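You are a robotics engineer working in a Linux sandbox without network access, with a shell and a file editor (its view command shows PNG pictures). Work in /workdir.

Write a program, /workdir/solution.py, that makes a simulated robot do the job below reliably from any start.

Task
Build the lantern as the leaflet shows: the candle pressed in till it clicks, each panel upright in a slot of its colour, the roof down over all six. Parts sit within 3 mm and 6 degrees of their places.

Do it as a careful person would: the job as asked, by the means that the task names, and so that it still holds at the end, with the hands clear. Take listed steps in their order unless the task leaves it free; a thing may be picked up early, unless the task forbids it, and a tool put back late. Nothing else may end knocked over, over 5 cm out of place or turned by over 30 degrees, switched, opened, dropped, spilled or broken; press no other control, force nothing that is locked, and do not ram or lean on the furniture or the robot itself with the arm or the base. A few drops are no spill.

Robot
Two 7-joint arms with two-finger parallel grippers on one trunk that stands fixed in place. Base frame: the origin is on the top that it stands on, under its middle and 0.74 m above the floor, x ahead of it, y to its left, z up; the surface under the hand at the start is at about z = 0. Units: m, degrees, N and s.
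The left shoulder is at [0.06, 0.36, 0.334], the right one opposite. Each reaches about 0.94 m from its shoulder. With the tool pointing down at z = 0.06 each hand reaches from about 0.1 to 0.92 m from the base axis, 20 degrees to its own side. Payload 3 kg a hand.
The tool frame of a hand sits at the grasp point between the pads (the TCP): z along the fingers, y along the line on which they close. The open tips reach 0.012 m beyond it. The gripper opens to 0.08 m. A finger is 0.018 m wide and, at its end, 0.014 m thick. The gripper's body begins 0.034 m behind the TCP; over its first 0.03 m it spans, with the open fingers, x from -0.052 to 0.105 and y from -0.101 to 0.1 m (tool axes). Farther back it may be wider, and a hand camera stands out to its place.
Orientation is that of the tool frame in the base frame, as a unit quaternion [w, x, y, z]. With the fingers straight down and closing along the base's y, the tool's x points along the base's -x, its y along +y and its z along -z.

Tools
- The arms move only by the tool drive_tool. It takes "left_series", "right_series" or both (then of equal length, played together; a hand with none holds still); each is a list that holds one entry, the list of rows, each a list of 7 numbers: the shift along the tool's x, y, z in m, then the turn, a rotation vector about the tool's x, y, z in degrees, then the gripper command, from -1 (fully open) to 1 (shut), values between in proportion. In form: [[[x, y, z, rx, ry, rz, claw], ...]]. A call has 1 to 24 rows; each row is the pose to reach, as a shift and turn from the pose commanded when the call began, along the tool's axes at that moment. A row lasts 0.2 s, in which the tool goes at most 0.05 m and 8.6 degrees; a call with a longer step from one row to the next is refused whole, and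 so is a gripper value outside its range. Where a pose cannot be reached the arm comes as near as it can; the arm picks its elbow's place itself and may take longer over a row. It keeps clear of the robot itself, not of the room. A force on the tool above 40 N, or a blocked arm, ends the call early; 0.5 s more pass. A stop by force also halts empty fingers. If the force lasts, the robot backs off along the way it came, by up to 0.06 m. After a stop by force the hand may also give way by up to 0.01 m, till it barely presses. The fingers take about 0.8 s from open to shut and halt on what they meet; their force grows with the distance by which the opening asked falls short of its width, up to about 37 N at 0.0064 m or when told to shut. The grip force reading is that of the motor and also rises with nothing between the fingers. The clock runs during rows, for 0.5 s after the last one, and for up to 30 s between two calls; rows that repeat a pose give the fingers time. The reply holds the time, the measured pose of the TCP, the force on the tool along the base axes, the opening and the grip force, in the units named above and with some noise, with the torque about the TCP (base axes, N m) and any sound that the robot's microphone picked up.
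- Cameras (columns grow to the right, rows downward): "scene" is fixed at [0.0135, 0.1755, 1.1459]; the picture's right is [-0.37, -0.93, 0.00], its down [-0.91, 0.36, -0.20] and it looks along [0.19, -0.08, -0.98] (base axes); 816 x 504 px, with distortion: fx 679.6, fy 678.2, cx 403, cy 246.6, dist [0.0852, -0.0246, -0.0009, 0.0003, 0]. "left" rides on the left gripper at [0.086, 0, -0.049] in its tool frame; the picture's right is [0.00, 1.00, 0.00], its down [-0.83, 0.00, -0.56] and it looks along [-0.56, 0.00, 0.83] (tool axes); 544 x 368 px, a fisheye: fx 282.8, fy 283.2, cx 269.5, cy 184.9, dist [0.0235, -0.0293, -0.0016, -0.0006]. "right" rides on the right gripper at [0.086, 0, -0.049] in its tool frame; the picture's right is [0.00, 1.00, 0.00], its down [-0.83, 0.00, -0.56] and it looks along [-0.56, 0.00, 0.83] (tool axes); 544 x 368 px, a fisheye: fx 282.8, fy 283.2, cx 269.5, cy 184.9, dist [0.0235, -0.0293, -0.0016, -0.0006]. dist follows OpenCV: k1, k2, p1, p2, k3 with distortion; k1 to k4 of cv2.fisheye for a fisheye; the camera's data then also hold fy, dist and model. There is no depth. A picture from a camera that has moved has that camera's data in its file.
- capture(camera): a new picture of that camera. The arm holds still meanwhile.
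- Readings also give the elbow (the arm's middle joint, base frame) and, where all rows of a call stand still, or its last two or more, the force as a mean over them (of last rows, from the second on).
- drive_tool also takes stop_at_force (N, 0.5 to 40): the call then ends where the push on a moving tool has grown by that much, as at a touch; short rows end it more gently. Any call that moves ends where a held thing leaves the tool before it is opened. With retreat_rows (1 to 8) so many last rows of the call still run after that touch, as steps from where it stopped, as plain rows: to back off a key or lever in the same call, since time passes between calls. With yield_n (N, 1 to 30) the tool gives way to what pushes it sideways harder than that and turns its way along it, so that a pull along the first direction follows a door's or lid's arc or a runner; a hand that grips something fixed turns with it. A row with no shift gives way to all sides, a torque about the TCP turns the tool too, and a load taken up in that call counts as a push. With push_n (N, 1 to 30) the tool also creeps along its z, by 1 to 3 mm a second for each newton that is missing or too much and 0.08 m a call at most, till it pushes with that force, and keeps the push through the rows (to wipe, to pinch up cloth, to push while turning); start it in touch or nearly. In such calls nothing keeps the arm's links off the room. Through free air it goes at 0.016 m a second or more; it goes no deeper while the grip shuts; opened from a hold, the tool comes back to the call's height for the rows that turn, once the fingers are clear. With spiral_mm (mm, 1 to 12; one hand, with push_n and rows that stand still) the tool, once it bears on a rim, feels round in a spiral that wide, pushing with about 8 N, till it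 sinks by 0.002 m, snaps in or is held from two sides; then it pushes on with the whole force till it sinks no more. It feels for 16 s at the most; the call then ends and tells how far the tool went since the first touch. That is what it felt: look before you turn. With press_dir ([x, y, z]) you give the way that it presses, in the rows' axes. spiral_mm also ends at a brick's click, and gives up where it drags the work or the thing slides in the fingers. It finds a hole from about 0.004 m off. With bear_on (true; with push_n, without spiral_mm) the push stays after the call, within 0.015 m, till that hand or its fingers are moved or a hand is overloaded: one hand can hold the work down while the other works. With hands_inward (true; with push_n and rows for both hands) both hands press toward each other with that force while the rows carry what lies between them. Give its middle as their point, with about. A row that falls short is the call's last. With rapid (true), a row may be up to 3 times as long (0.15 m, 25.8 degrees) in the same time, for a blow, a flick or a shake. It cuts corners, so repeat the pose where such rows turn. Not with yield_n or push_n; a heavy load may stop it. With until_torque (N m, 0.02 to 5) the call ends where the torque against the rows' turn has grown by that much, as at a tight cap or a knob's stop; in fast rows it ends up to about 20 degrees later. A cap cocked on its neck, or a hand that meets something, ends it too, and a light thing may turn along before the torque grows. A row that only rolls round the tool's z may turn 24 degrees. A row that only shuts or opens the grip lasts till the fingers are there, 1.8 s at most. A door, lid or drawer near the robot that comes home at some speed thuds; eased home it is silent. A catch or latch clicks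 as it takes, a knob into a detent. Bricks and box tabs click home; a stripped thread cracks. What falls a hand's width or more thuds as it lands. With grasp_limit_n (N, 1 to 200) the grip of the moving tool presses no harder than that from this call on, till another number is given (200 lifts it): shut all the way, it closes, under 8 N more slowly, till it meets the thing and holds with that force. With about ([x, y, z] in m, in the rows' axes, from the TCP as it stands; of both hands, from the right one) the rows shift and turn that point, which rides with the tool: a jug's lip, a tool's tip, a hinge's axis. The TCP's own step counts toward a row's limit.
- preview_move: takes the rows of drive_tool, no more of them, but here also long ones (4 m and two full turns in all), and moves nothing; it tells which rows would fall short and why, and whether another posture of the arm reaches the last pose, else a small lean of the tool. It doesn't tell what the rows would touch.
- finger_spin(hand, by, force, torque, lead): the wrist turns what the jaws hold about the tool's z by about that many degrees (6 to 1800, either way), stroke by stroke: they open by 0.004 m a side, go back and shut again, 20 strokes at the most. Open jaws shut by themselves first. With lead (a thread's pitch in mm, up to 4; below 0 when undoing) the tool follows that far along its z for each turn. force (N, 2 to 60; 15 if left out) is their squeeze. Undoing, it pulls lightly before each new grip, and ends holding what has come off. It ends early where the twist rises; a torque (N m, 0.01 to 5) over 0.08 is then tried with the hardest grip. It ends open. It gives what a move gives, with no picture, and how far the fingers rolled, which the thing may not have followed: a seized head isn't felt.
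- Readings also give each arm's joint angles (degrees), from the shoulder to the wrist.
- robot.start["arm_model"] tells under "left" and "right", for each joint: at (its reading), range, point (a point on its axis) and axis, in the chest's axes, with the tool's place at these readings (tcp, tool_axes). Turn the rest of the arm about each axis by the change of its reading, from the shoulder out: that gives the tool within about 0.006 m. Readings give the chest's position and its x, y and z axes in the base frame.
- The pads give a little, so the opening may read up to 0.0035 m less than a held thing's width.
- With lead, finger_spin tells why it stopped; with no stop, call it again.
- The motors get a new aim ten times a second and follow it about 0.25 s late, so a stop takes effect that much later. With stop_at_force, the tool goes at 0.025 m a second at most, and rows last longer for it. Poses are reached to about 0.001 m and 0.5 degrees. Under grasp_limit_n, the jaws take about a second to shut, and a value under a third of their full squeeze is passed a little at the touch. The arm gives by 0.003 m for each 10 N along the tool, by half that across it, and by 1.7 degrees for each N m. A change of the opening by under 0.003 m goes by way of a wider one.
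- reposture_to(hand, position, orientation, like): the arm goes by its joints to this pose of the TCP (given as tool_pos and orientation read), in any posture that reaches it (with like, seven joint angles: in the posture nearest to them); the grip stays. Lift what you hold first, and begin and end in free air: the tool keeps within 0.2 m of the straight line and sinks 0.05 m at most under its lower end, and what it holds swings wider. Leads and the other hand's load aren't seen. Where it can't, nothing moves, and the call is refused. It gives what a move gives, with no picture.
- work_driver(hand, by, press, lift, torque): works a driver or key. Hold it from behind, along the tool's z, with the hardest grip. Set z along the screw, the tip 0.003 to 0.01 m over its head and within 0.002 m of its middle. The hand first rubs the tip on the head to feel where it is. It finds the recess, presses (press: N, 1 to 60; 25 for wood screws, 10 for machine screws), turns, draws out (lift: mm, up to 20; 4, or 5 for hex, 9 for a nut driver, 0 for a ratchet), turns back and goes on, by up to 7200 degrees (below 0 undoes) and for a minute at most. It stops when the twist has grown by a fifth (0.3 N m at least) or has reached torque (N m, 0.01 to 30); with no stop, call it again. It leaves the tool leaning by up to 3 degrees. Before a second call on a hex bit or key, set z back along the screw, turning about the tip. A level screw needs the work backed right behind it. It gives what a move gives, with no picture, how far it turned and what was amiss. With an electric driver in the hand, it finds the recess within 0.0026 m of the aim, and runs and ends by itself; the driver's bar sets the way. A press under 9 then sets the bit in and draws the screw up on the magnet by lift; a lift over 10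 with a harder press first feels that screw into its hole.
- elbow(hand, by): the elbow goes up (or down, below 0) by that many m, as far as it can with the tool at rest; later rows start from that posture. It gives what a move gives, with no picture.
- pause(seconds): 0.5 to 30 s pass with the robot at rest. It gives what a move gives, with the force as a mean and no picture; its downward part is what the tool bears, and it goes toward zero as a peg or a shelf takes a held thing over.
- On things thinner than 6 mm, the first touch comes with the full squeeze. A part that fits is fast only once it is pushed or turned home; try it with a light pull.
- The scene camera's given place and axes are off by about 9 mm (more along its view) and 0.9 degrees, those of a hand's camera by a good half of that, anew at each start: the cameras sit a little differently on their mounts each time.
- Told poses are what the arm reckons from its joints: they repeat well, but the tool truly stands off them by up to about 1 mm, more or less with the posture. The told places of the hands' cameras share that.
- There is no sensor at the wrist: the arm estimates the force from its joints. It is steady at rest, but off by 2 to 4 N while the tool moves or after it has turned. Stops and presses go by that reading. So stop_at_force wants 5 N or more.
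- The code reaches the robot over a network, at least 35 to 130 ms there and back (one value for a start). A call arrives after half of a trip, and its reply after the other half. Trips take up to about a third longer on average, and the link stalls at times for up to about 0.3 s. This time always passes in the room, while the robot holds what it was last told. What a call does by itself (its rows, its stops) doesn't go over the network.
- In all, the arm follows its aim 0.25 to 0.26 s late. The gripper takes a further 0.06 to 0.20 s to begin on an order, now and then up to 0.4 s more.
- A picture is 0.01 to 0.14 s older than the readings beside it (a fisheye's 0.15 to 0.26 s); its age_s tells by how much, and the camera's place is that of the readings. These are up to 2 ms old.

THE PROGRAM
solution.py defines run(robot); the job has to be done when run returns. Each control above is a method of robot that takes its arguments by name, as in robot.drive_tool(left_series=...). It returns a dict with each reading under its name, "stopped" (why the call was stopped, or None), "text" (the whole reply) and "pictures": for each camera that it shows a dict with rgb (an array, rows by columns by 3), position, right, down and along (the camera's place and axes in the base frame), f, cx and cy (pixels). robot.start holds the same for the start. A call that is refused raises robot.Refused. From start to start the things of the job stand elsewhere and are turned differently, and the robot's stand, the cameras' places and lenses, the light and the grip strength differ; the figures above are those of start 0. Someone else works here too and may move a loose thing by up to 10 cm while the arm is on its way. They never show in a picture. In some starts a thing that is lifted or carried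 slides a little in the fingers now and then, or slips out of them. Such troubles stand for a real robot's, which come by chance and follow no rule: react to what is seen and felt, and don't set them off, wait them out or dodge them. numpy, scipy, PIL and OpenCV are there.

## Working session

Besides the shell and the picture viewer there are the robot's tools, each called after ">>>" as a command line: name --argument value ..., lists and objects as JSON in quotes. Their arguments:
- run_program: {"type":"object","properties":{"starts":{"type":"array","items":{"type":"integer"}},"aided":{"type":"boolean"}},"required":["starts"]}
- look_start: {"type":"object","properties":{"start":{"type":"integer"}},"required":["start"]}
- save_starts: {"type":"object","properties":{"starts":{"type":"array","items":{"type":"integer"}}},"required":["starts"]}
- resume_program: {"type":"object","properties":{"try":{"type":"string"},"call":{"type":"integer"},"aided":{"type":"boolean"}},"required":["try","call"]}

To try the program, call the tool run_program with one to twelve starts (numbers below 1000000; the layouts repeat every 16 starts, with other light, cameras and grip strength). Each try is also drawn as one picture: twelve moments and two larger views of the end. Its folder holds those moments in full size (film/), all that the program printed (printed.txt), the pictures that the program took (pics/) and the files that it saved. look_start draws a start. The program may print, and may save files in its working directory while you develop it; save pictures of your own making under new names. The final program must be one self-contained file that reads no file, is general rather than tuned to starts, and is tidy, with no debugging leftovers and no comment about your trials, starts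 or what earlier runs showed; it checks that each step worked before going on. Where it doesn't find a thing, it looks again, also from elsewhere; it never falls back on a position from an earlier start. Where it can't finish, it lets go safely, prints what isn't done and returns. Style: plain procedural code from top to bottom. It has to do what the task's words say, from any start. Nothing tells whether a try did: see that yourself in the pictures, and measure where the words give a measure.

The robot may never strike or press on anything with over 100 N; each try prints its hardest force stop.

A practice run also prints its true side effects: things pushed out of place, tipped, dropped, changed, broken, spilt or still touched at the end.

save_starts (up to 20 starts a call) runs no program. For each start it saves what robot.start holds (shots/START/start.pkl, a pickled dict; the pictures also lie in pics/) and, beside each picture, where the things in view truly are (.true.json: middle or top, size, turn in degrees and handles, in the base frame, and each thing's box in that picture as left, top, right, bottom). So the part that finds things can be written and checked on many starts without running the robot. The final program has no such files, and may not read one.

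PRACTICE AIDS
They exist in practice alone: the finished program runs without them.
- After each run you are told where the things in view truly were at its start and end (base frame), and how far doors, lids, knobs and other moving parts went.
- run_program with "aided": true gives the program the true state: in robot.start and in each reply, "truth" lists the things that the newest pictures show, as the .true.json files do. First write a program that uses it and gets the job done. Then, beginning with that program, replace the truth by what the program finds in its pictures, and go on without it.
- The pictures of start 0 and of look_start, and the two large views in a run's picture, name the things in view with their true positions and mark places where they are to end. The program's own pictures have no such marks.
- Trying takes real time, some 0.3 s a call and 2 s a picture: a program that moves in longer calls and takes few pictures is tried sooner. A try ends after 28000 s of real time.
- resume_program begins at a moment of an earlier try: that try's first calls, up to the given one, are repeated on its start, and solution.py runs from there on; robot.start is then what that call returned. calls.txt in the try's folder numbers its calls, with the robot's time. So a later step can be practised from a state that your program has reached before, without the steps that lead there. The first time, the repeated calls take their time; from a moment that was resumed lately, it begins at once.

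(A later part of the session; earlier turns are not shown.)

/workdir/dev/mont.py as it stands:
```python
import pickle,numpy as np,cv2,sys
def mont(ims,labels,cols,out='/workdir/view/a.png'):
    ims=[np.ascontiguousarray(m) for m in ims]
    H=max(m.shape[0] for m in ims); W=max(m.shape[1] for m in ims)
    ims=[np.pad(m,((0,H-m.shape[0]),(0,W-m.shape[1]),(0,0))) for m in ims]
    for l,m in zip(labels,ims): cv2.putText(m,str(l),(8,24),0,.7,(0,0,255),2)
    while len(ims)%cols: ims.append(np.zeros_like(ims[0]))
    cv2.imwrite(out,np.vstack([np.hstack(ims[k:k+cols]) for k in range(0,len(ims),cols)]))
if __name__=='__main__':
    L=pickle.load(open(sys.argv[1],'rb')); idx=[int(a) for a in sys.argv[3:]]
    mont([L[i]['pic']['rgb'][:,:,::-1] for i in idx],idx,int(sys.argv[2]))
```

View /workdir/view/a.png

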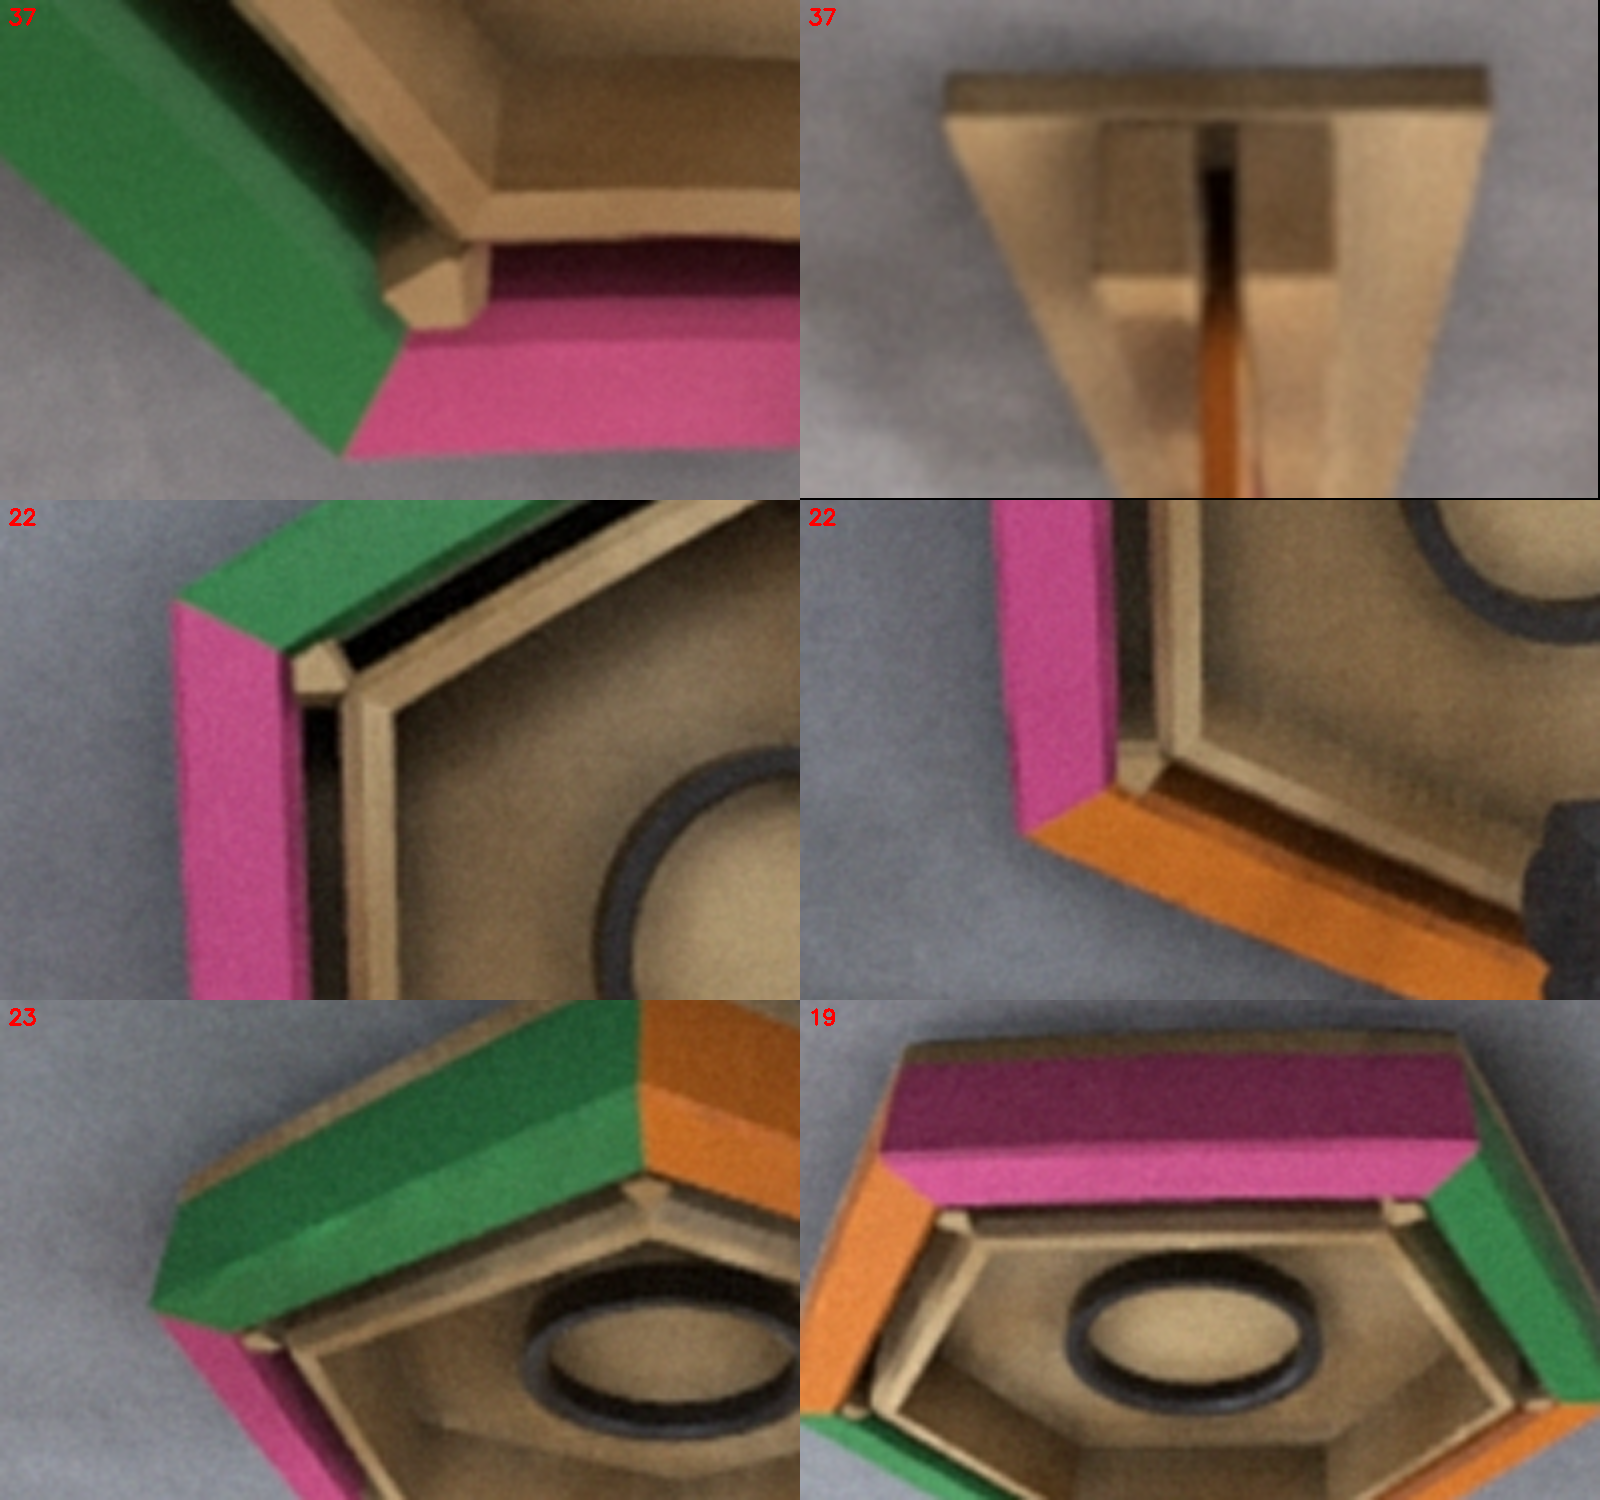

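```bash
cd /workdir/dev; cat > vis.py <<'E'
import cv2
import numpy as np
from scipy.spatial import ConvexHull
from scipy.spatial.transform import Rotation as Rot

MOUNT = {'left': np.zeros(6), 'right': np.zeros(6), 'scene': np.zeros(6)}


def frame(position=(0, 0, 0), rotation=None):
    T = np.eye(4)
    T[:3, 3] = position
    if rotation is not None:
        T[:3, :3] = rotation
    return T


def turn(axis, degrees):
    return frame(rotation=Rot.from_euler(axis, degrees, degrees=True).as_matrix())


def nudge(step):
    return frame(step[:3], Rot.from_rotvec(step[3:]).as_matrix())


def apply(T, points):
    return np.asarray(points) @ T[:3, :3].T + T[:3, 3]


def yaw_of(T):
    return np.degrees(np.arctan2(T[1, 0], T[0, 0]))


def balanced(rgb):
    image = cv2.GaussianBlur(np.asarray(rgb, np.float32), (0, 0), 0.6)
    pixels = image[::4, ::4].reshape(-1, 3)
    pixels = pixels[(pixels.min(1) > 45) & (pixels.max(1) < 235)]
    gain = np.ones(3, np.float32)
    for spread in (0.3, 0.15, 0.1):
        p = pixels * gain
        grey = p[np.ptp(p, axis=1) < spread * p.max(1)]
        if len(grey) > 100:
            gain /= np.median(grey / grey.mean(1, keepdims=True), axis=0)
    return image * gain


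def make_view(camera, picture):
    axes = Rot.from_matrix(np.array([picture[k] for k in ('right', 'down', 'along')]).T).as_matrix()
    return dict(picture, camera=camera, told=frame(picture['position'], axes), image=balanced(picture['rgb']))


def eye(view):
    return view['told'] @ nudge(MOUNT[view['camera']])


def lens(view, p):
    k = view['dist']
    if view['model'] == 'fisheye':
        r = np.hypot(p[..., 0], p[..., 1]) + 1e-9
        a = np.arctan2(r, p[..., 2])
        b = np.minimum(a, 1.2) ** 2
        s = a * (1 + b * (k[0] + b * (k[1] + b * (k[2] + b * k[3])))) / r
        x, y = p[..., 0] * s, p[..., 1] * s
    else:
        z = np.maximum(p[..., 2], 1e-3)
        x, y = p[..., 0] / z, p[..., 1] / z
        b = np.minimum(x * x + y * y, 1.5)
        s = 1 + b * (k[0] + b * (k[1] + b * k[4]))
        x, y = x * s + 2 * k[2] * x * y + k[3] * (b + 2 * x * x), y * s + k[2] * (b + 2 * y * y) + 2 * k[3] * x * y
    return np.stack([view['cx'] + view['f'] * x, view['cy'] + view['fy'] * y], -1)


def project(view, points):
    return lens(view, apply(np.linalg.inv(eye(view)), points))


def sample(image, uv):
    uv = np.ascontiguousarray(uv, np.float32)
    return cv2.remap(image, uv[..., 0], uv[..., 1], cv2.INTER_LINEAR)


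# hue middle, hue half width, least and most saturation
PAINT = {'pink': (328, 22, 0.38, 1.0), 'green': (135, 35, 0.33, 1.0), 'orange': (26, 11, 0.66, 1.0),
         'yellow': (43, 9, 0.55, 1.0), 'red': (0, 12, 0.5, 1.0), 'wood': (35, 12, 0.22, 0.62)}


def likeness(rgb, colour):
    hsv = cv2.cvtColor(np.asarray(rgb, np.float32).reshape(1, -1, 3), cv2.COLOR_RGB2HSV).reshape(rgb.shape)
    hue, sat, val = hsv[..., 0], hsv[..., 1], hsv[..., 2]
    ramp = lambda x: np.clip(0.5 + x, 0, 1)
    if colour == 'white':
        return ramp((0.3 - sat) / 0.1) * ramp((val - 70) / 20)
    if colour == 'dark':
        return ramp((85 - val) / 20) * ramp((0.45 - sat) / 0.1)
    middle, width, least, most = PAINT[colour]
    off = np.abs((hue - middle + 180) % 360 - 180)
    return ramp((width - off) / 6) * ramp((sat - least) / 0.1) * ramp((most + 0.05 * (most == 1) - sat) / 0.1) * ramp((val - 35) / 20)


def solid(corners, colour=None, spacing=0.003):
    corners = np.array(corners, float)
    hull = ConvexHull(corners)
    planes = hull.equations
    points, along, left, right = [], [], [], []
    for f, (simplex, neighbours) in enumerate(zip(hull.simplices, hull.neighbors)):
        for k, g in enumerate(neighbours):
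            if g > f and planes[f, :3] @ planes[g, :3] < 0.9999:
                a, b = corners[np.delete(simplex, k)]
                n = max(1, int(np.linalg.norm(b - a) / spacing))
                for t in (np.arange(n) + 1) / (n + 1):
                    points.append(a + t * (b - a))
                    along.append((b - a) / np.linalg.norm(b - a))
                    left.append(planes[f, :3])
                    right.append(planes[g, :3])
    return dict(colour=colour, corners=corners, planes=np.unique(planes.round(7), axis=0), points=np.array(points),
                along=np.array(along), left=np.array(left), right=np.array(right))


def hidden(points, origin, things, skin=0.0003):
    out = np.zeros(len(points), bool)
    for shape, T in things:
        inverse = np.linalg.inv(T)
        p, o = apply(inverse, points), apply(inverse, origin)
        for part in shape:
            n, d = part['planes'][:, :3], part['planes'][:, 3] + skin
            a, b = p @ n.T + d, o @ n.T + d
            t = a / np.where(a == b, 1e-12, a - b)
            enter = np.where(a > 0, np.where(b > 0, 2, t), 0).max(1)
            leave = np.where((a <= 0) & (b > 0), t, 1).min(1)
            out |= enter < leave
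    return out


def in_picture(view, uv, border=3):
    h, w = view['image'].shape[:2]
    ok = (uv[..., 0] > border) & (uv[..., 0] < w - 1 - border) & (uv[..., 1] > border) & (uv[..., 1] < h - 1 - border)
    if view['model'] == 'fisheye':
        ok &= np.hypot(uv[..., 0] - view['cx'], uv[..., 1] - view['cy']) < 1.02 * view['f']
    return ok


def outline(view, shape, T, others=()):
    """The points on the outline of a shape's coloured solids that this view sees, with their outward normals in the picture."""
    to_camera = np.linalg.inv(eye(view)) @ T
    origin = np.linalg.inv(to_camera)[:3, 3]
    points, along, outward, colours = [], [], [], []
    for part in shape:
        if part['colour']:
            ray = origin - part['points']
            rim = ((ray * part['left']).sum(1) > 0) != ((ray * part['right']).sum(1) > 0)
            points.append(part['points'][rim])
            along.append(part['along'][rim])
            outward.append((part['left'] + part['right'])[rim])
            colours += [part['colour']] * rim.sum()
    points, along, outward, colours = np.vstack(points), np.vstack(along), np.vstack(outward), np.array(colours)
    uv, ahead, aside = (lens(view, apply(to_camera, p)) for p in (points, points + 1e-4 * along, points + 1e-4 * outward))
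    normal = (ahead - uv)[:, ::-1] * [1, -1]
    normal *= (np.sign(((aside - uv) * normal).sum(1)) / (np.linalg.norm(normal, axis=1) + 1e-12))[:, None]
    seen = in_picture(view, uv) & ~hidden(apply(T, points), eye(view)[:3, 3], [(shape, T), *others])
    return points[seen], uv[seen], normal[seen], colours[seen]


def find_edges(view, uv, normal, colours, reach):
    """How far along each normal the picture's edge lies (pixels), and whether there is one."""
    s = np.arange(-reach - 2, reach + 2.01, 0.5)
    line = uv[:, None] + s[None, :, None] * normal[:, None]
    side = normal[:, None, ::-1] * [1, -1]
    rgb = sum(sample(view['image'], line + k * side) for k in (-1, 0, 1)) / 3
    slope = np.linalg.norm(rgb[:, 5:-3] - rgb[:, 3:-5], axis=2)
    like = np.zeros(rgb.shape[:2])
    for colour in set(colours):
        like[colours == colour] = likeness(rgb[colours == colour], colour)
    inner, outer = like[:, :-8], like[:, 8:]
    step = rgb[:, :-8].sum(2) - rgb[:, 8:].sum(2)
    white = (colours == 'white')[:, None]
    match = np.where(white, inner * (step > 0), inner * (1.1 - outer))
    s = s[4:-4]
    peak = np.zeros(slope.shape, bool)
    peak[:, 1:-1] = (slope[:, 1:-1] >= slope[:, :-2]) & (slope[:, 1:-1] > slope[:, 2:])
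    score = peak * match * np.minimum(slope, 25) * np.exp(-(s / reach) ** 2)
    k = score.argmax(1).clip(1, len(s) - 2)
    i = np.arange(len(k))
    a, b, c = slope[i, k - 1], slope[i, k], slope[i, k + 1]
    shift = s[k] + 0.25 * (a - c) / np.minimum(a - 2 * b + c, -1e-6)
    found = peak[i, k] & (match[i, k] > 0.3) & (b > 6)
    return np.where(found, shift, 0), found


FLAT = np.array([0.05, 0.05, 1e-5, 1e-5, 1e-5, 1.0])


def fit(views, shape, T, freedom=FLAT, others=(), reaches=(8, 5, 3, 2, 2), calibrate=False):
    """Move a shape till its outline lies on the pictures' edges.

    Returns its pose, the share of the outline that was met, and the pose's uncertainty along the shape's own axes."""
    cameras = sorted({v['camera'] for v in views}) if calibrate else []
    spread = np.concatenate([freedom] + [[0.005] * 3 + [0.01] * 3] * len(cameras))
    x = np.concatenate([np.zeros(6)] + [MOUNT[c] for c in cameras])
    share, normal_matrix = 0.0, np.diag(spread ** -2.0)
    for reach in reaches:
        terms, total = [], 0
        for view in views:
            points, uv, normal, colours = outline(view, shape, T @ nudge(x[:6]), others)
            total += len(points)
            if len(points):
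                shift, found = find_edges(view, uv, normal, colours, reach)
                terms.append((view, points[found], (uv + shift[:, None] * normal)[found], normal[found]))
        if not terms:
            break

        def misfit(x):
            mount = {**MOUNT, **{c: x[6 + 6 * k:12 + 6 * k] for k, c in enumerate(cameras)}}
            return np.concatenate([((lens(v, apply(np.linalg.inv(v['told'] @ nudge(mount[v['camera']])) @ T @ nudge(x[:6]), p)) - uv) * n).sum(1)
                                   for v, p, uv, n in terms])

        error = misfit(x)
        J = np.stack([(misfit(x + 1e-5 * e) - error) / 1e-5 for e in np.eye(len(x))], 1)
        step = np.zeros(len(x))
        for scale in np.geomspace(reach, max(0.5, reach / 5), 5):
            weight = 1 / (1 + ((error + J @ step) / scale) ** 2) ** 2
            normal_matrix = J.T @ (weight[:, None] * J) + np.diag(spread ** -2.0)
            step = -np.linalg.solve(normal_matrix, J.T @ (weight * error) + x / spread ** 2)
        x = x + step
        share = (np.abs(error + J @ step) < 1.0).sum() / max(total, 1)
        for k, c in enumerate(cameras):
            MOUNT[c] = x[6 + 6 * k:12 + 6 * k]
    return T @ nudge(x[:6]), share, np.sqrt(np.diag(np.linalg.inv(normal_matrix)))[:6]


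def ring(radius, z, sides):
    a = np.arange(sides) * 2 * np.pi / sides
    return [[radius * np.cos(t), radius * np.sin(t), z] for t in a]


def hexagon(apothem, z):
    return ring(apothem / np.cos(np.pi / 6), z, 6)


def wall(k, profile, colour):
    """One mitred side of a hexagonal wall, from its (apothem, height) profile."""
    return solid([hexagon(a, z)[j % 6] for a, z in profile for j in (k, k + 1)], colour)


def box(low, high, colour=None):
    return solid([[x, y, z] for x in (low[0], high[0]) for y in (low[1], high[1]) for z in (low[2], high[2])], colour)
E
cat > dbg.py <<'E'
from vis import *
import pickle
from mont import mont
def draw(view, shape, T, others=(), zoom=3, crop=True, reach=2, size=None):
    pts, uv, n, col = outline(view, shape, T, others)
    im = np.clip(view['image'][:, :, ::-1], 0, 255).astype(np.uint8)
    if len(uv) == 0: return im
    sh, found = find_edges(view, uv, n, col, reach)
    x0, y0, x1, y1 = 0, 0, im.shape[1], im.shape[0]
    if crop:
        x0, y0 = np.maximum(uv.min(0) - 15, 0).astype(int); x1, y1 = (uv.max(0) + 15).astype(int)
    if size: zoom = min(size / (x1 - x0), size / (y1 - y0))
    im = cv2.resize(im[y0:y1, x0:x1], None, fx=zoom, fy=zoom, interpolation=cv2.INTER_CUBIC)
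    for p, s, f in zip(uv, sh, found):
        q = ((p - [x0, y0] + 0.5) * zoom - 0.5) * 16
        cv2.circle(im, (int(q[0]), int(q[1])), 22, (255, 255, 0) if f and abs(s) < 1 else (0, 0, 255), -1, cv2.LINE_AA, 4)
    return im
def resid(view, shape, T, others=()):
    pts, uv, n, col = outline(view, shape, T, others)
    sh, found = find_edges(view, uv, n, col, 2)
    return pts, sh, found, col
def ortho(view, T, z, half, res):
    g = np.arange(-half, half, res); X, Y = np.meshgrid(g, -g)
    return np.clip(sample(view['image'], project(view, apply(T, np.stack([X, Y, 0 * X + z], -1))))[:, :, ::-1], 0, 255).astype(np.uint8)
E
cat > g1.py <<'E'
from dbg import *
import time
L=pickle.load(open('../runs/005_start0/log.pkl','rb'))
V=[make_view(l['cam'],l['pic']) for l in L]
def mk(a0=0.066,h=0.023,a1=0.0575,cols=('orange','green','pink')):
    return [wall(k,[(a0,0.006),(a0,h),(a1,h),(a1-0.0015,h-0.003),(a1-0.0015,0.006)],cols[k%3]) for k in range(6)]+[solid(hexagon(0.0515,0.006)+hexagon(0.0515,h-0.003)+hexagon(0.05,h))]
vl=V[7:24]; vr=V[38:48]
T0=frame([0.354,0.045,0])@turn('z',-178)
import itertools
for cols in itertools.permutations(('orange','green','pink')):
    print(cols, fit(vl[:1],mk(cols=cols),T0)[1])
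E
python3 g1.py
```

```text
('orange', 'green', 'pink') 0.026881720430107527
('orange', 'pink', 'green') 0.19623655913978494
('green', 'orange', 'pink') 0.1783783783783784
('green', 'pink', 'orange') 0.5672043010752689
('pink', 'orange', 'green') 0.01881720430107527
('pink', 'green', 'orange') 0.1837837837837838
```

```bash
cd /workdir/dev; cat > g1.py <<'E'
from dbg import *
import time
L=pickle.load(open('../runs/005_start0/log.pkl','rb'))
V=[make_view(l['cam'],l['pic']) for l in L]
def mk(a0=0.066,h=0.023,a1=0.0575,cols=('green','pink','orange')):
    return [wall(k,[(a0,0.006),(a0,h),(a1,h),(a1-0.0015,h-0.003),(a1-0.0015,0.006)],cols[k%3]) for k in range(6)]+[solid(hexagon(0.0515,0.006)+hexagon(0.0515,h-0.003)+hexagon(0.05,h))]
vl=V[7:24]; vr=V[38:48]
T0=frame([0.354,0.045,0])@turn('z',-178)
S=mk()
Ts={}
for vs in (vl,vr):
    t=time.time()
    T,sh,sd=fit(vs,S,T0,calibrate=True,reaches=(16,12,8,5,3,2,2))
    c=vs[0]['camera']; Ts[c]=T
    print(c,T[:3,3]*1e3,yaw_of(T),sh,sd*1e3,MOUNT[c][:3]*1e3,np.degrees(MOUNT[c][3:]),time.time()-t)
    for v in vs:
        T1,sh,sd=fit([v],S,T,reaches=(3,2,2))
        T2,sh2,sd=fit([v],S,T,freedom=np.array([.05,.05,.05,1e-5,1e-5,1]),reaches=(3,2,2))
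        p,s,f,col=resid(v,S,T1)
        print('   ',((T1-T)[:2,3]*1e3).round(2),round(yaw_of(T1)-yaw_of(T),2),round(sh,2),'dz',round(T2[2,3]*1e3,2),'mean %.2f sd %.2f'%(s[f].mean(),s[f].std()))
pickle.dump((MOUNT,Ts),open('cal005.pkl','wb'))
mont([draw(V[i],S,Ts[V[i]['camera']],size=540) for i in (8,13,19,22,39,46)],(8,13,19,22,39,46),3)
E
python3 g1.py
```

```text
left [ 3.52687387e+02  4.44344411e+01 -5.59708442e-04] -178.06462716262038 0.5810869565217391 [0.03638002 0.03486829 0.00994826 0.00999956 0.00999962 1.02469523] [ 1.59811109  4.72205363 -0.44944211] [-0.16081982 -0.34283415 -0.18989942] 0.3085615634918213
    [-0.23 -0.01] -0.08 0.58 dz -0.11 mean -0.11 sd 0.41
    [ 0.13 -0.13] 0.08 0.67 dz -0.05 mean 0.02 sd 0.45
    [ 0.1  -0.03] -0.01 0.66 dz -0.38 mean -0.13 sd 0.55
    [0.41 0.02] 0.02 0.66 dz -0.9 mean -0.05 sd 0.58
    [-0.17 -0.13] -0.02 0.73 dz -0.3 mean -0.20 sd 0.43
    [-0.18  0.09] 0.03 0.61 dz -0.35 mean -0.16 sd 0.54
    [-0.48  0.49] 0.03 0.68 dz -0.15 mean -0.08 sd 0.41
    [-0.01  0.44] 0.07 0.67 dz -0.12 mean 0.02 sd 0.54
    [0.25 0.08] -0.1 0.58 dz -0.01 mean 0.05 sd 0.34
    [-0.02 -0.31] -0.04 0.59 dz -1.0 mean -0.09 sd 0.59
    [-0.25 -0.31] 0.19 0.49 dz -0.66 mean 0.04 sd 0.61
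    [-0.21 -0.24] -0.15 0.63 dz -0.14 mean 0.10 sd 0.58
    [-0.16 -0.44] -0.18 0.61 dz -0.16 mean 0.12 sd 0.52
    [ 0.52 -0.06] 0.1 0.62 dz 0.59 mean 0.37 sd 0.44
    [ 0.11 -0.09] 0.17 0.37 dz 0.99 mean 0.49 sd 0.67
    [-0.    0.07] -0.02 0.73 dz 0.21 mean 0.25 sd 0.42
    [1.1  0.09] 0.03 0.71 dz 0.33 mean 0.27 sd 0.37
right [ 3.54090296e+02  4.50490300e+01 -1.32937973e-03] -178.00347096391147 0.5909752547307132 [0.04680677 0.04160179 0.00995858 0.0099997  0.00999977 2.30964039] [2.21250777 1.11900686 8.04312545] [-0.14352096 -0.00272322  0.30051353] 0.19943833351135254
    [-0.07  0.09] 0.05 0.51 dz -0.6 mean -0.23 sd 0.39
    [0.04 0.14] 0.01 0.76 dz 0.01 mean -0.07 sd 0.36
    [-0.01  0.04] 0.02 0.69 dz -0.21 mean -0.21 sd 0.37
    [0.16 0.12] 0.16 0.64 dz -0.67 mean 0.03 sd 0.62
    [-0.05 -0.06] -0.04 0.68 dz -0.1 mean -0.02 sd 0.40
    [ 0.07 -0.13] -0.15 0.67 dz 0.11 mean 0.16 sd 0.39
    [-0.03 -0.16] -0.17 0.51 dz 0.24 mean 0.17 sd 0.81
    [-0.02 -0.16] -0.03 0.55 dz 0.36 mean 0.23 sd 0.47
    [-0.09  0.09] -0.19 0.49 dz -0.76 mean 0.12 sd 0.75
    [-0.02  0.1 ] 0.0 0.47 dz -0.97 mean -0.13 sd 0.57
```

View /workdir/view/a.png

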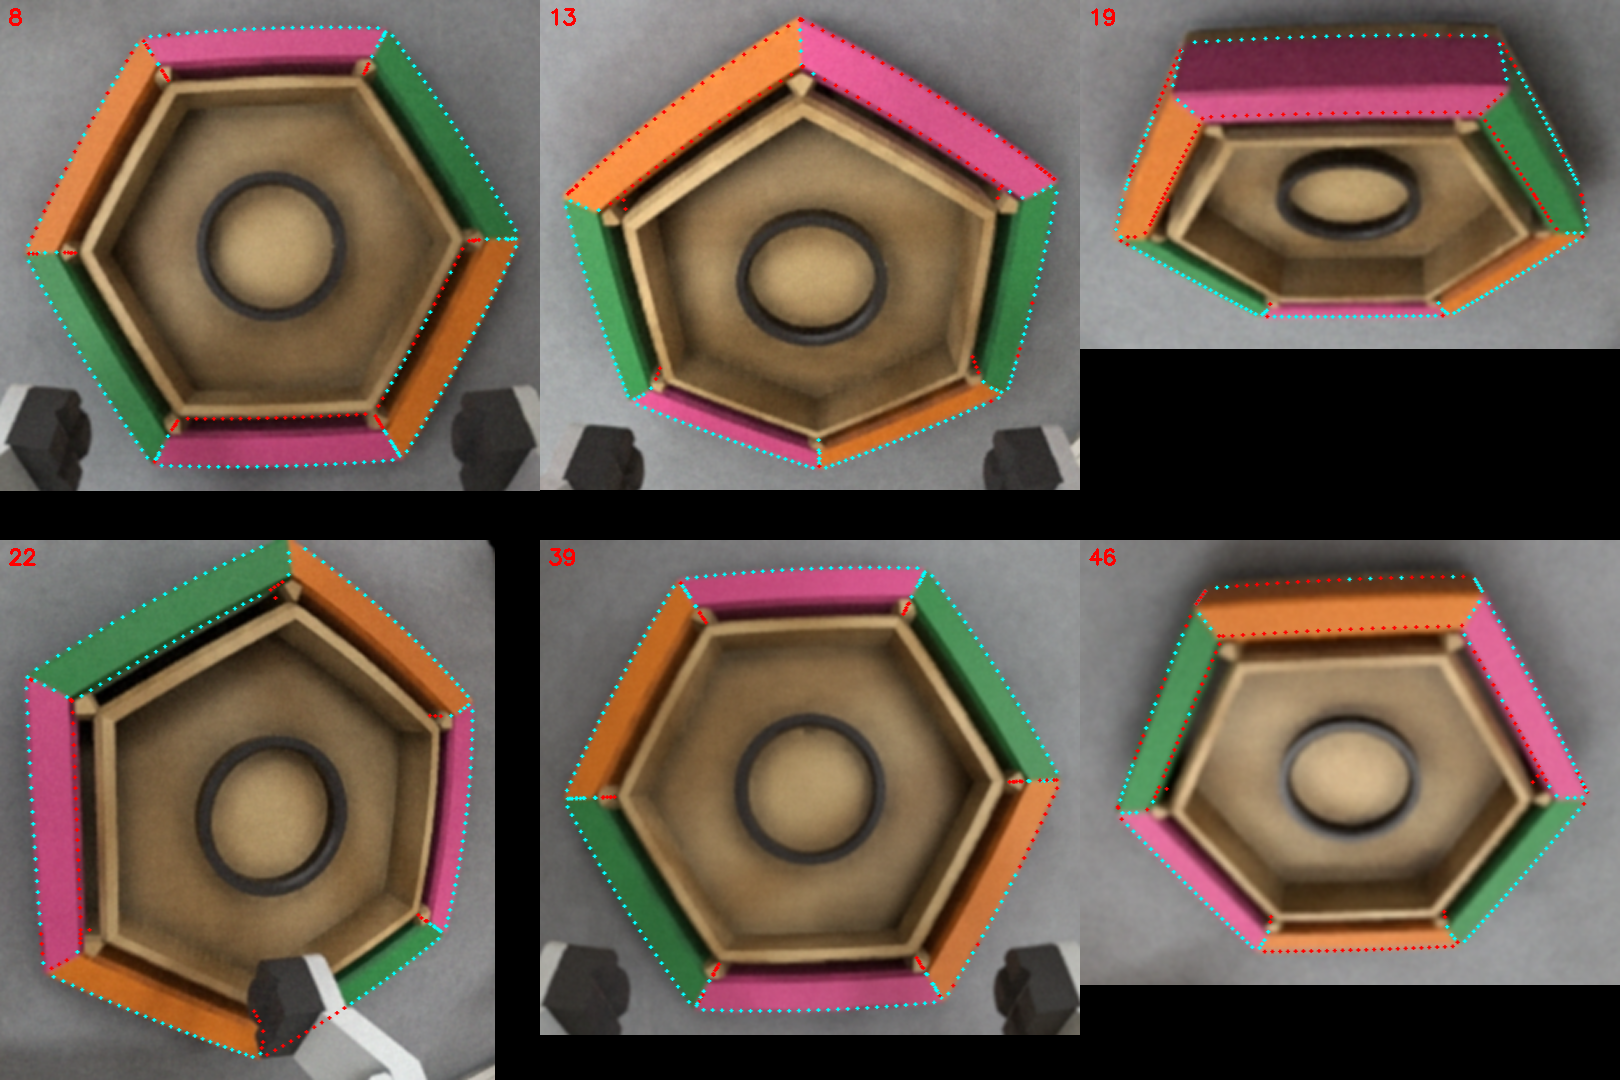

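```bash
cd /workdir/dev; cat > g2.py <<'E'
from dbg import *
from scipy.optimize import minimize
L=pickle.load(open('../runs/005_start0/log.pkl','rb'))
V=[make_view(l['cam'],l['pic']) for l in L]
M,Ts=pickle.load(open('cal005.pkl','rb')); MOUNT.update(M)
def mk(a0=0.066,h=0.023,a1=0.0575,z0=0.006,cols=('green','pink','orange')):
    return [wall(k,[(a0,z0),(a0,h),(a1,h),(a1-0.0015,h-0.003),(a1-0.0015,z0)],cols[k%3]) for k in range(6)]+[solid(hexagon(0.0505,0.006)+hexagon(0.0505,h-0.003)+hexagon(0.049,h))]
vl=V[7:24]; vr=V[38:48]
def cost(p):
    S=mk(*(p/1e3)); c=0;n=0
    for vs in (vl,vr):
        cam=vs[0]['camera']
        T,sh,sd=fit(vs,S,Ts[cam],calibrate=True,reaches=(3,2))
        for v in vs:
            T1,_,_=fit([v],S,T,reaches=(2,))
            pts,s,f,col=resid(v,S,T1)
            c+=np.where(f,np.minimum(s*s,1),1).sum(); n+=len(s)
    return c/n
p=np.array([66,23,56.5,6.])
for it in range(2):
  for k,st in ((2,.3),(0,.2),(1,.4),(3,.4)):
    cs=[cost(p+np.eye(4)[k]*st*d) for d in (-2,-1,0,1,2)]
    co=np.polyfit([-2,-1,0,1,2],cs,2); d=np.clip(-co[1]/2/co[0],-2,2) if co[0]>0 else np.argmin(cs)-2
    p[k]+=d*st; print(k,np.round(cs,3),p)
S=mk(*(p/1e3))
for vs in (vl,vr):
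    cam=vs[0]['camera']; Ts[cam],sh,sd=fit(vs,S,Ts[cam],calibrate=True,reaches=(3,2)); print(Ts[cam][:3,3],sh,MOUNT[cam])
pickle.dump((MOUNT,Ts),open('cal005.pkl','wb'))
ims=[]
for i,z,c in ((22,.023,(0.02,0.04)),(22,.02,(0.02,0.04)),(39,.023,(0.02,0.04)),(39,.012,(0,0))):
    v=V[i]; T1,_,_=fit([v],S,Ts[v['camera']],reaches=(2,2))
    im=ortho(v,T1@frame([*c,0]),z,0.03,0.00008)
    for k in range(-30,31):
        x=int((k*1e-3+0.03)/0.00008); l=14 if k%5==0 else 6
        cv2.line(im,(x,375-l),(x,375+l),(255,255,255),1); cv2.line(im,(375-l,x),(375+l,x),(255,255,255),1)
    ims.append(im); print(i,apply(np.linalg.inv(T1),eye(v)[:3,3]))
mont(ims,['22 z23','22 z20','39 z23','39 z12'],2)
E
python3 g2.py
```

```text
2 [0.399 0.413 0.443 0.481 0.493] [66.  23.  55.9  6. ]
0 [0.397 0.388 0.398 0.415 0.444] [65.79543551 23.         55.9         6.        ]
1 [0.401 0.394 0.389 0.394 0.404] [65.79543551 22.96621623 55.9         6.        ]
3 [0.395 0.389 0.389 0.393 0.402] [65.79543551 22.96621623 55.9         5.85251742]
2 [0.434 0.394 0.388 0.418 0.45 ] [65.79543551 22.96621623 55.83356125  5.85251742]
0 [0.402 0.389 0.389 0.4   0.423] [65.70905202 22.96621623 55.83356125  5.85251742]
1 [0.396 0.388 0.385 0.391 0.404] [65.70905202 22.86566881 55.83356125  5.85251742]
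3 [0.393 0.386 0.386 0.389 0.396] [65.70905202 22.86566881 55.83356125  5.76618586]
[ 3.52716888e-01  4.43818047e-02 -8.27992033e-07] 0.6900518836002707 [ 0.00155899  0.00485552  0.00032423 -0.00188475 -0.00573286 -0.00296243]
[ 3.54048090e-01  4.50729502e-02 -2.36036746e-06] 0.6625971143174251 [ 2.22186606e-03  8.50310642e-04  8.77022624e-03 -3.92736321e-03
  6.96085189e-05  5.25188923e-03]
22 [0.02631365 0.05202707 0.12910213]
22 [0.02631365 0.05202707 0.12910213]
39 [ 0.00316302 -0.0008336   0.15353166]
39 [ 0.00316302 -0.0008336   0.15353166]
```

View /workdir/view/a.png

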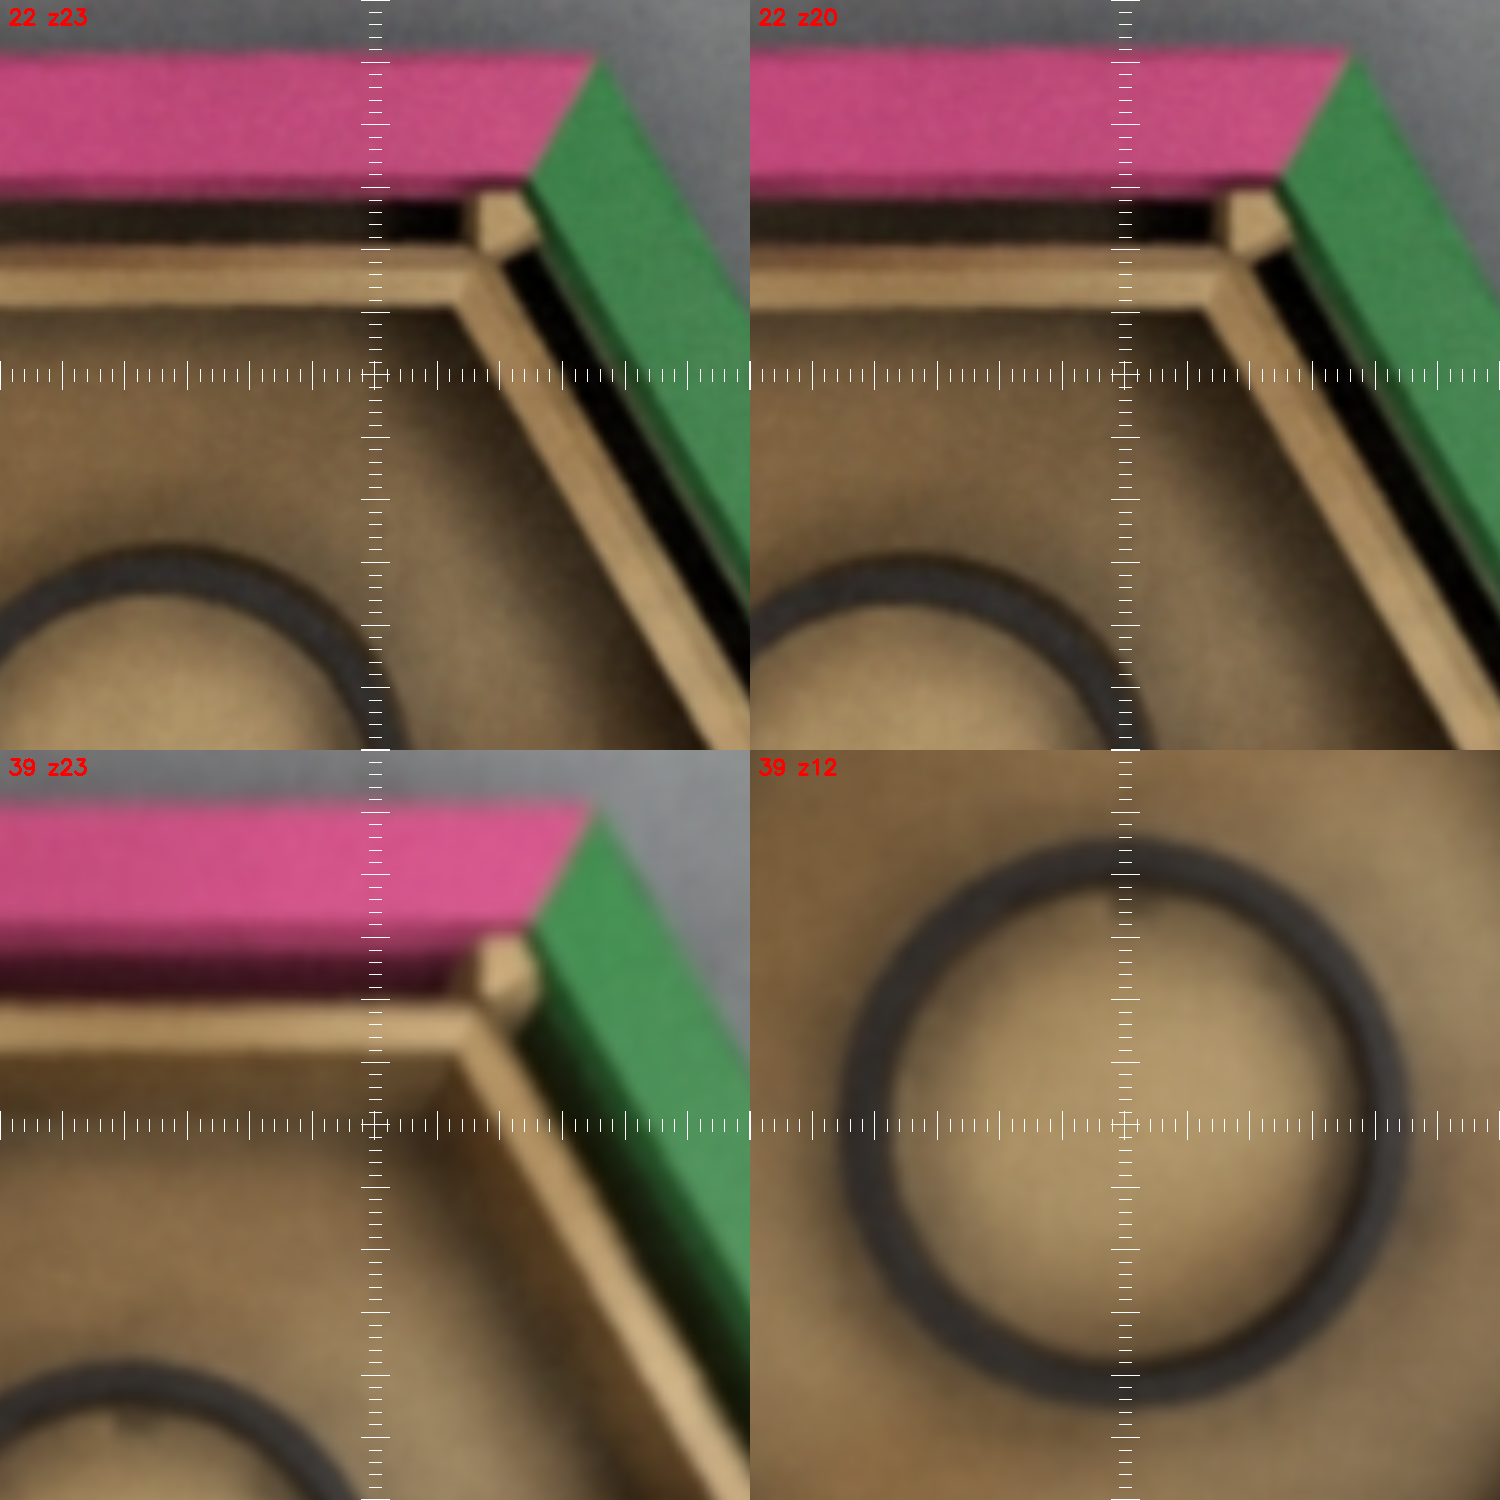

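```bash
cd /workdir/dev; cat > g3.py <<'E'
from dbg import *
L=pickle.load(open('../runs/005_start0/log.pkl','rb'))
V=[make_view(l['cam'],l['pic']) for l in L]
W=[make_view(l['cam'],l['pic']) for l in pickle.load(open('../runs/002_start0/log.pkl','rb'))]
M,Ts=pickle.load(open('cal005.pkl','rb')); MOUNT.update(M)
def side(v,c,half=0.05,res=0.00015,zc=0.035):
    e=eye(v)[:3,3]; d=np.array(c)-e; d[2]=0; d/=np.linalg.norm(d)
    T=frame([c[0],c[1],zc],np.array([np.cross(d,[0,0,1]),[0,0,1],-d]).T)
    im=ortho(v,T,0,half,res); n=im.shape[0]//2
    for k in range(-int(half*1e3),int(half*1e3)+1):
        x=int((k*1e-3+half)/res); l=12 if k%10==0 else (7 if k%5==0 else 3)
        cv2.line(im,(x,n-l),(x,n+l),(255,255,255),1); cv2.line(im,(n-l,x),(n+l,x),(255,255,255),1)
    print('eye',e.round(3),'dist',np.linalg.norm(e[:2]-c[:2]).round(3))
    return im
def optim(mk,p,steps,sets,freedom=FLAT,its=2):
    p=np.array(p,float)
    def cost(p):
        S=mk(*(p/1e3)); c=0;n=0
        for k,(vs,T) in enumerate(sets):
            T,sh,sd=fit(vs,S,T,freedom=freedom,reaches=(5,3,2)); sets[k]=(vs,T)
            for v in vs:
                pts,uv,nn,col=outline(v,S,T)
                if len(uv)==0: continue
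                s,f=find_edges(v,uv,nn,col,4)
                c+=np.where(f,np.minimum(s*s,4),4).sum(); n+=len(s)
        return c/n
    for it in range(its):
        for k,st in enumerate(steps):
            if not st: continue
            cs=[cost(p+np.eye(len(p))[k]*st*d) for d in (-2,-1,0,1,2)]
            co=np.polyfit([-2,-1,0,1,2],cs,2); d=np.clip(-co[1]/2/co[0],-2,2) if co[0]>0 else np.argmin(cs)-2
            p[k]+=d*st
        print(p.round(2),round(cost(p),3))
    return mk(*(p/1e3))
def candle(r,h,rf,hf): return [solid(ring(r,0,32)+ring(r,h,32),'white',0.005),solid(ring(0.002,h,12)+ring(rf,hf,12)+[[0,0,0.039]])]
sets=[(V[25:29],frame([0.156,-0.108,0]))]
C=optim(candle,[19,18,4.5,27],[.2,.7,0,0],sets,its=3); print(sets[0][1][:3,3]); TC=sets[0][1]
def roof(a,z0,z1,a2,z2,rk,zk): return [solid(hexagon(a,z0)+hexagon(a,z1)+hexagon(a2,z2),'yellow'),solid(ring(rk,z2-.003,24)+ring(rk,zk,24)+[[0,0,0.068]],'red',0.004)]
sets=[([W[0],W[1],V[0],V[1]],frame([0.337,-0.39,0])@turn('z',140)),(W[2:5],frame([0.401,-0.465,0])@turn('z',141))]
F=optim(roof,[68.8,0,3,10,40,10,60],[.3,0,1,0,1,.3,1],sets,its=4); print([s[1][:3,3] for s in sets],[yaw_of(s[1]) for s in sets])
ims=[side(V[28],TC[:3,3],0.03,0.00011,0.02),side(V[19],sets[0][1][:3,3],0.09,0.00033),side(W[4],sets[1][1][:3,3],0.04,0.00015,0.04),draw(W[1],F,sets[0][1],size=540),draw(W[2],F,sets[1][1],size=540),draw(W[4],F,sets[1][1],size=540)]
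mont(ims,range(6),3)
E
python3 g3.py
```

```text
[19.26 18.71  4.5  27.  ] 0.713
[19.12 19.09  4.5  27.  ] 0.584
[19.04 19.26  4.5  27.  ] 0.543
[ 1.55478683e-01 -1.07866196e-01  3.57261219e-06]
[69.4   0.    5.   10.   42.   10.25 60.52] 2.056
[70.    0.    7.   10.   41.73 10.72 58.52] 1.542
[70.24  0.    9.   10.   39.73 10.46 56.91] 1.271
[69.85  0.    9.57 10.   41.24 10.82 56.97] 1.08
[array([ 3.36434036e-01, -3.89455451e-01, -1.34004139e-05]), array([ 4.01149891e-01, -4.64024712e-01,  2.39514477e-05])] [np.float64(140.11574852751033), np.float64(140.63158399738137)]
eye [0.225 0.005 0.09 ] dist 0.132
eye [0.354 0.214 0.118] dist 0.604
eye [ 0.335 -0.536  0.123] dist 0.098
```

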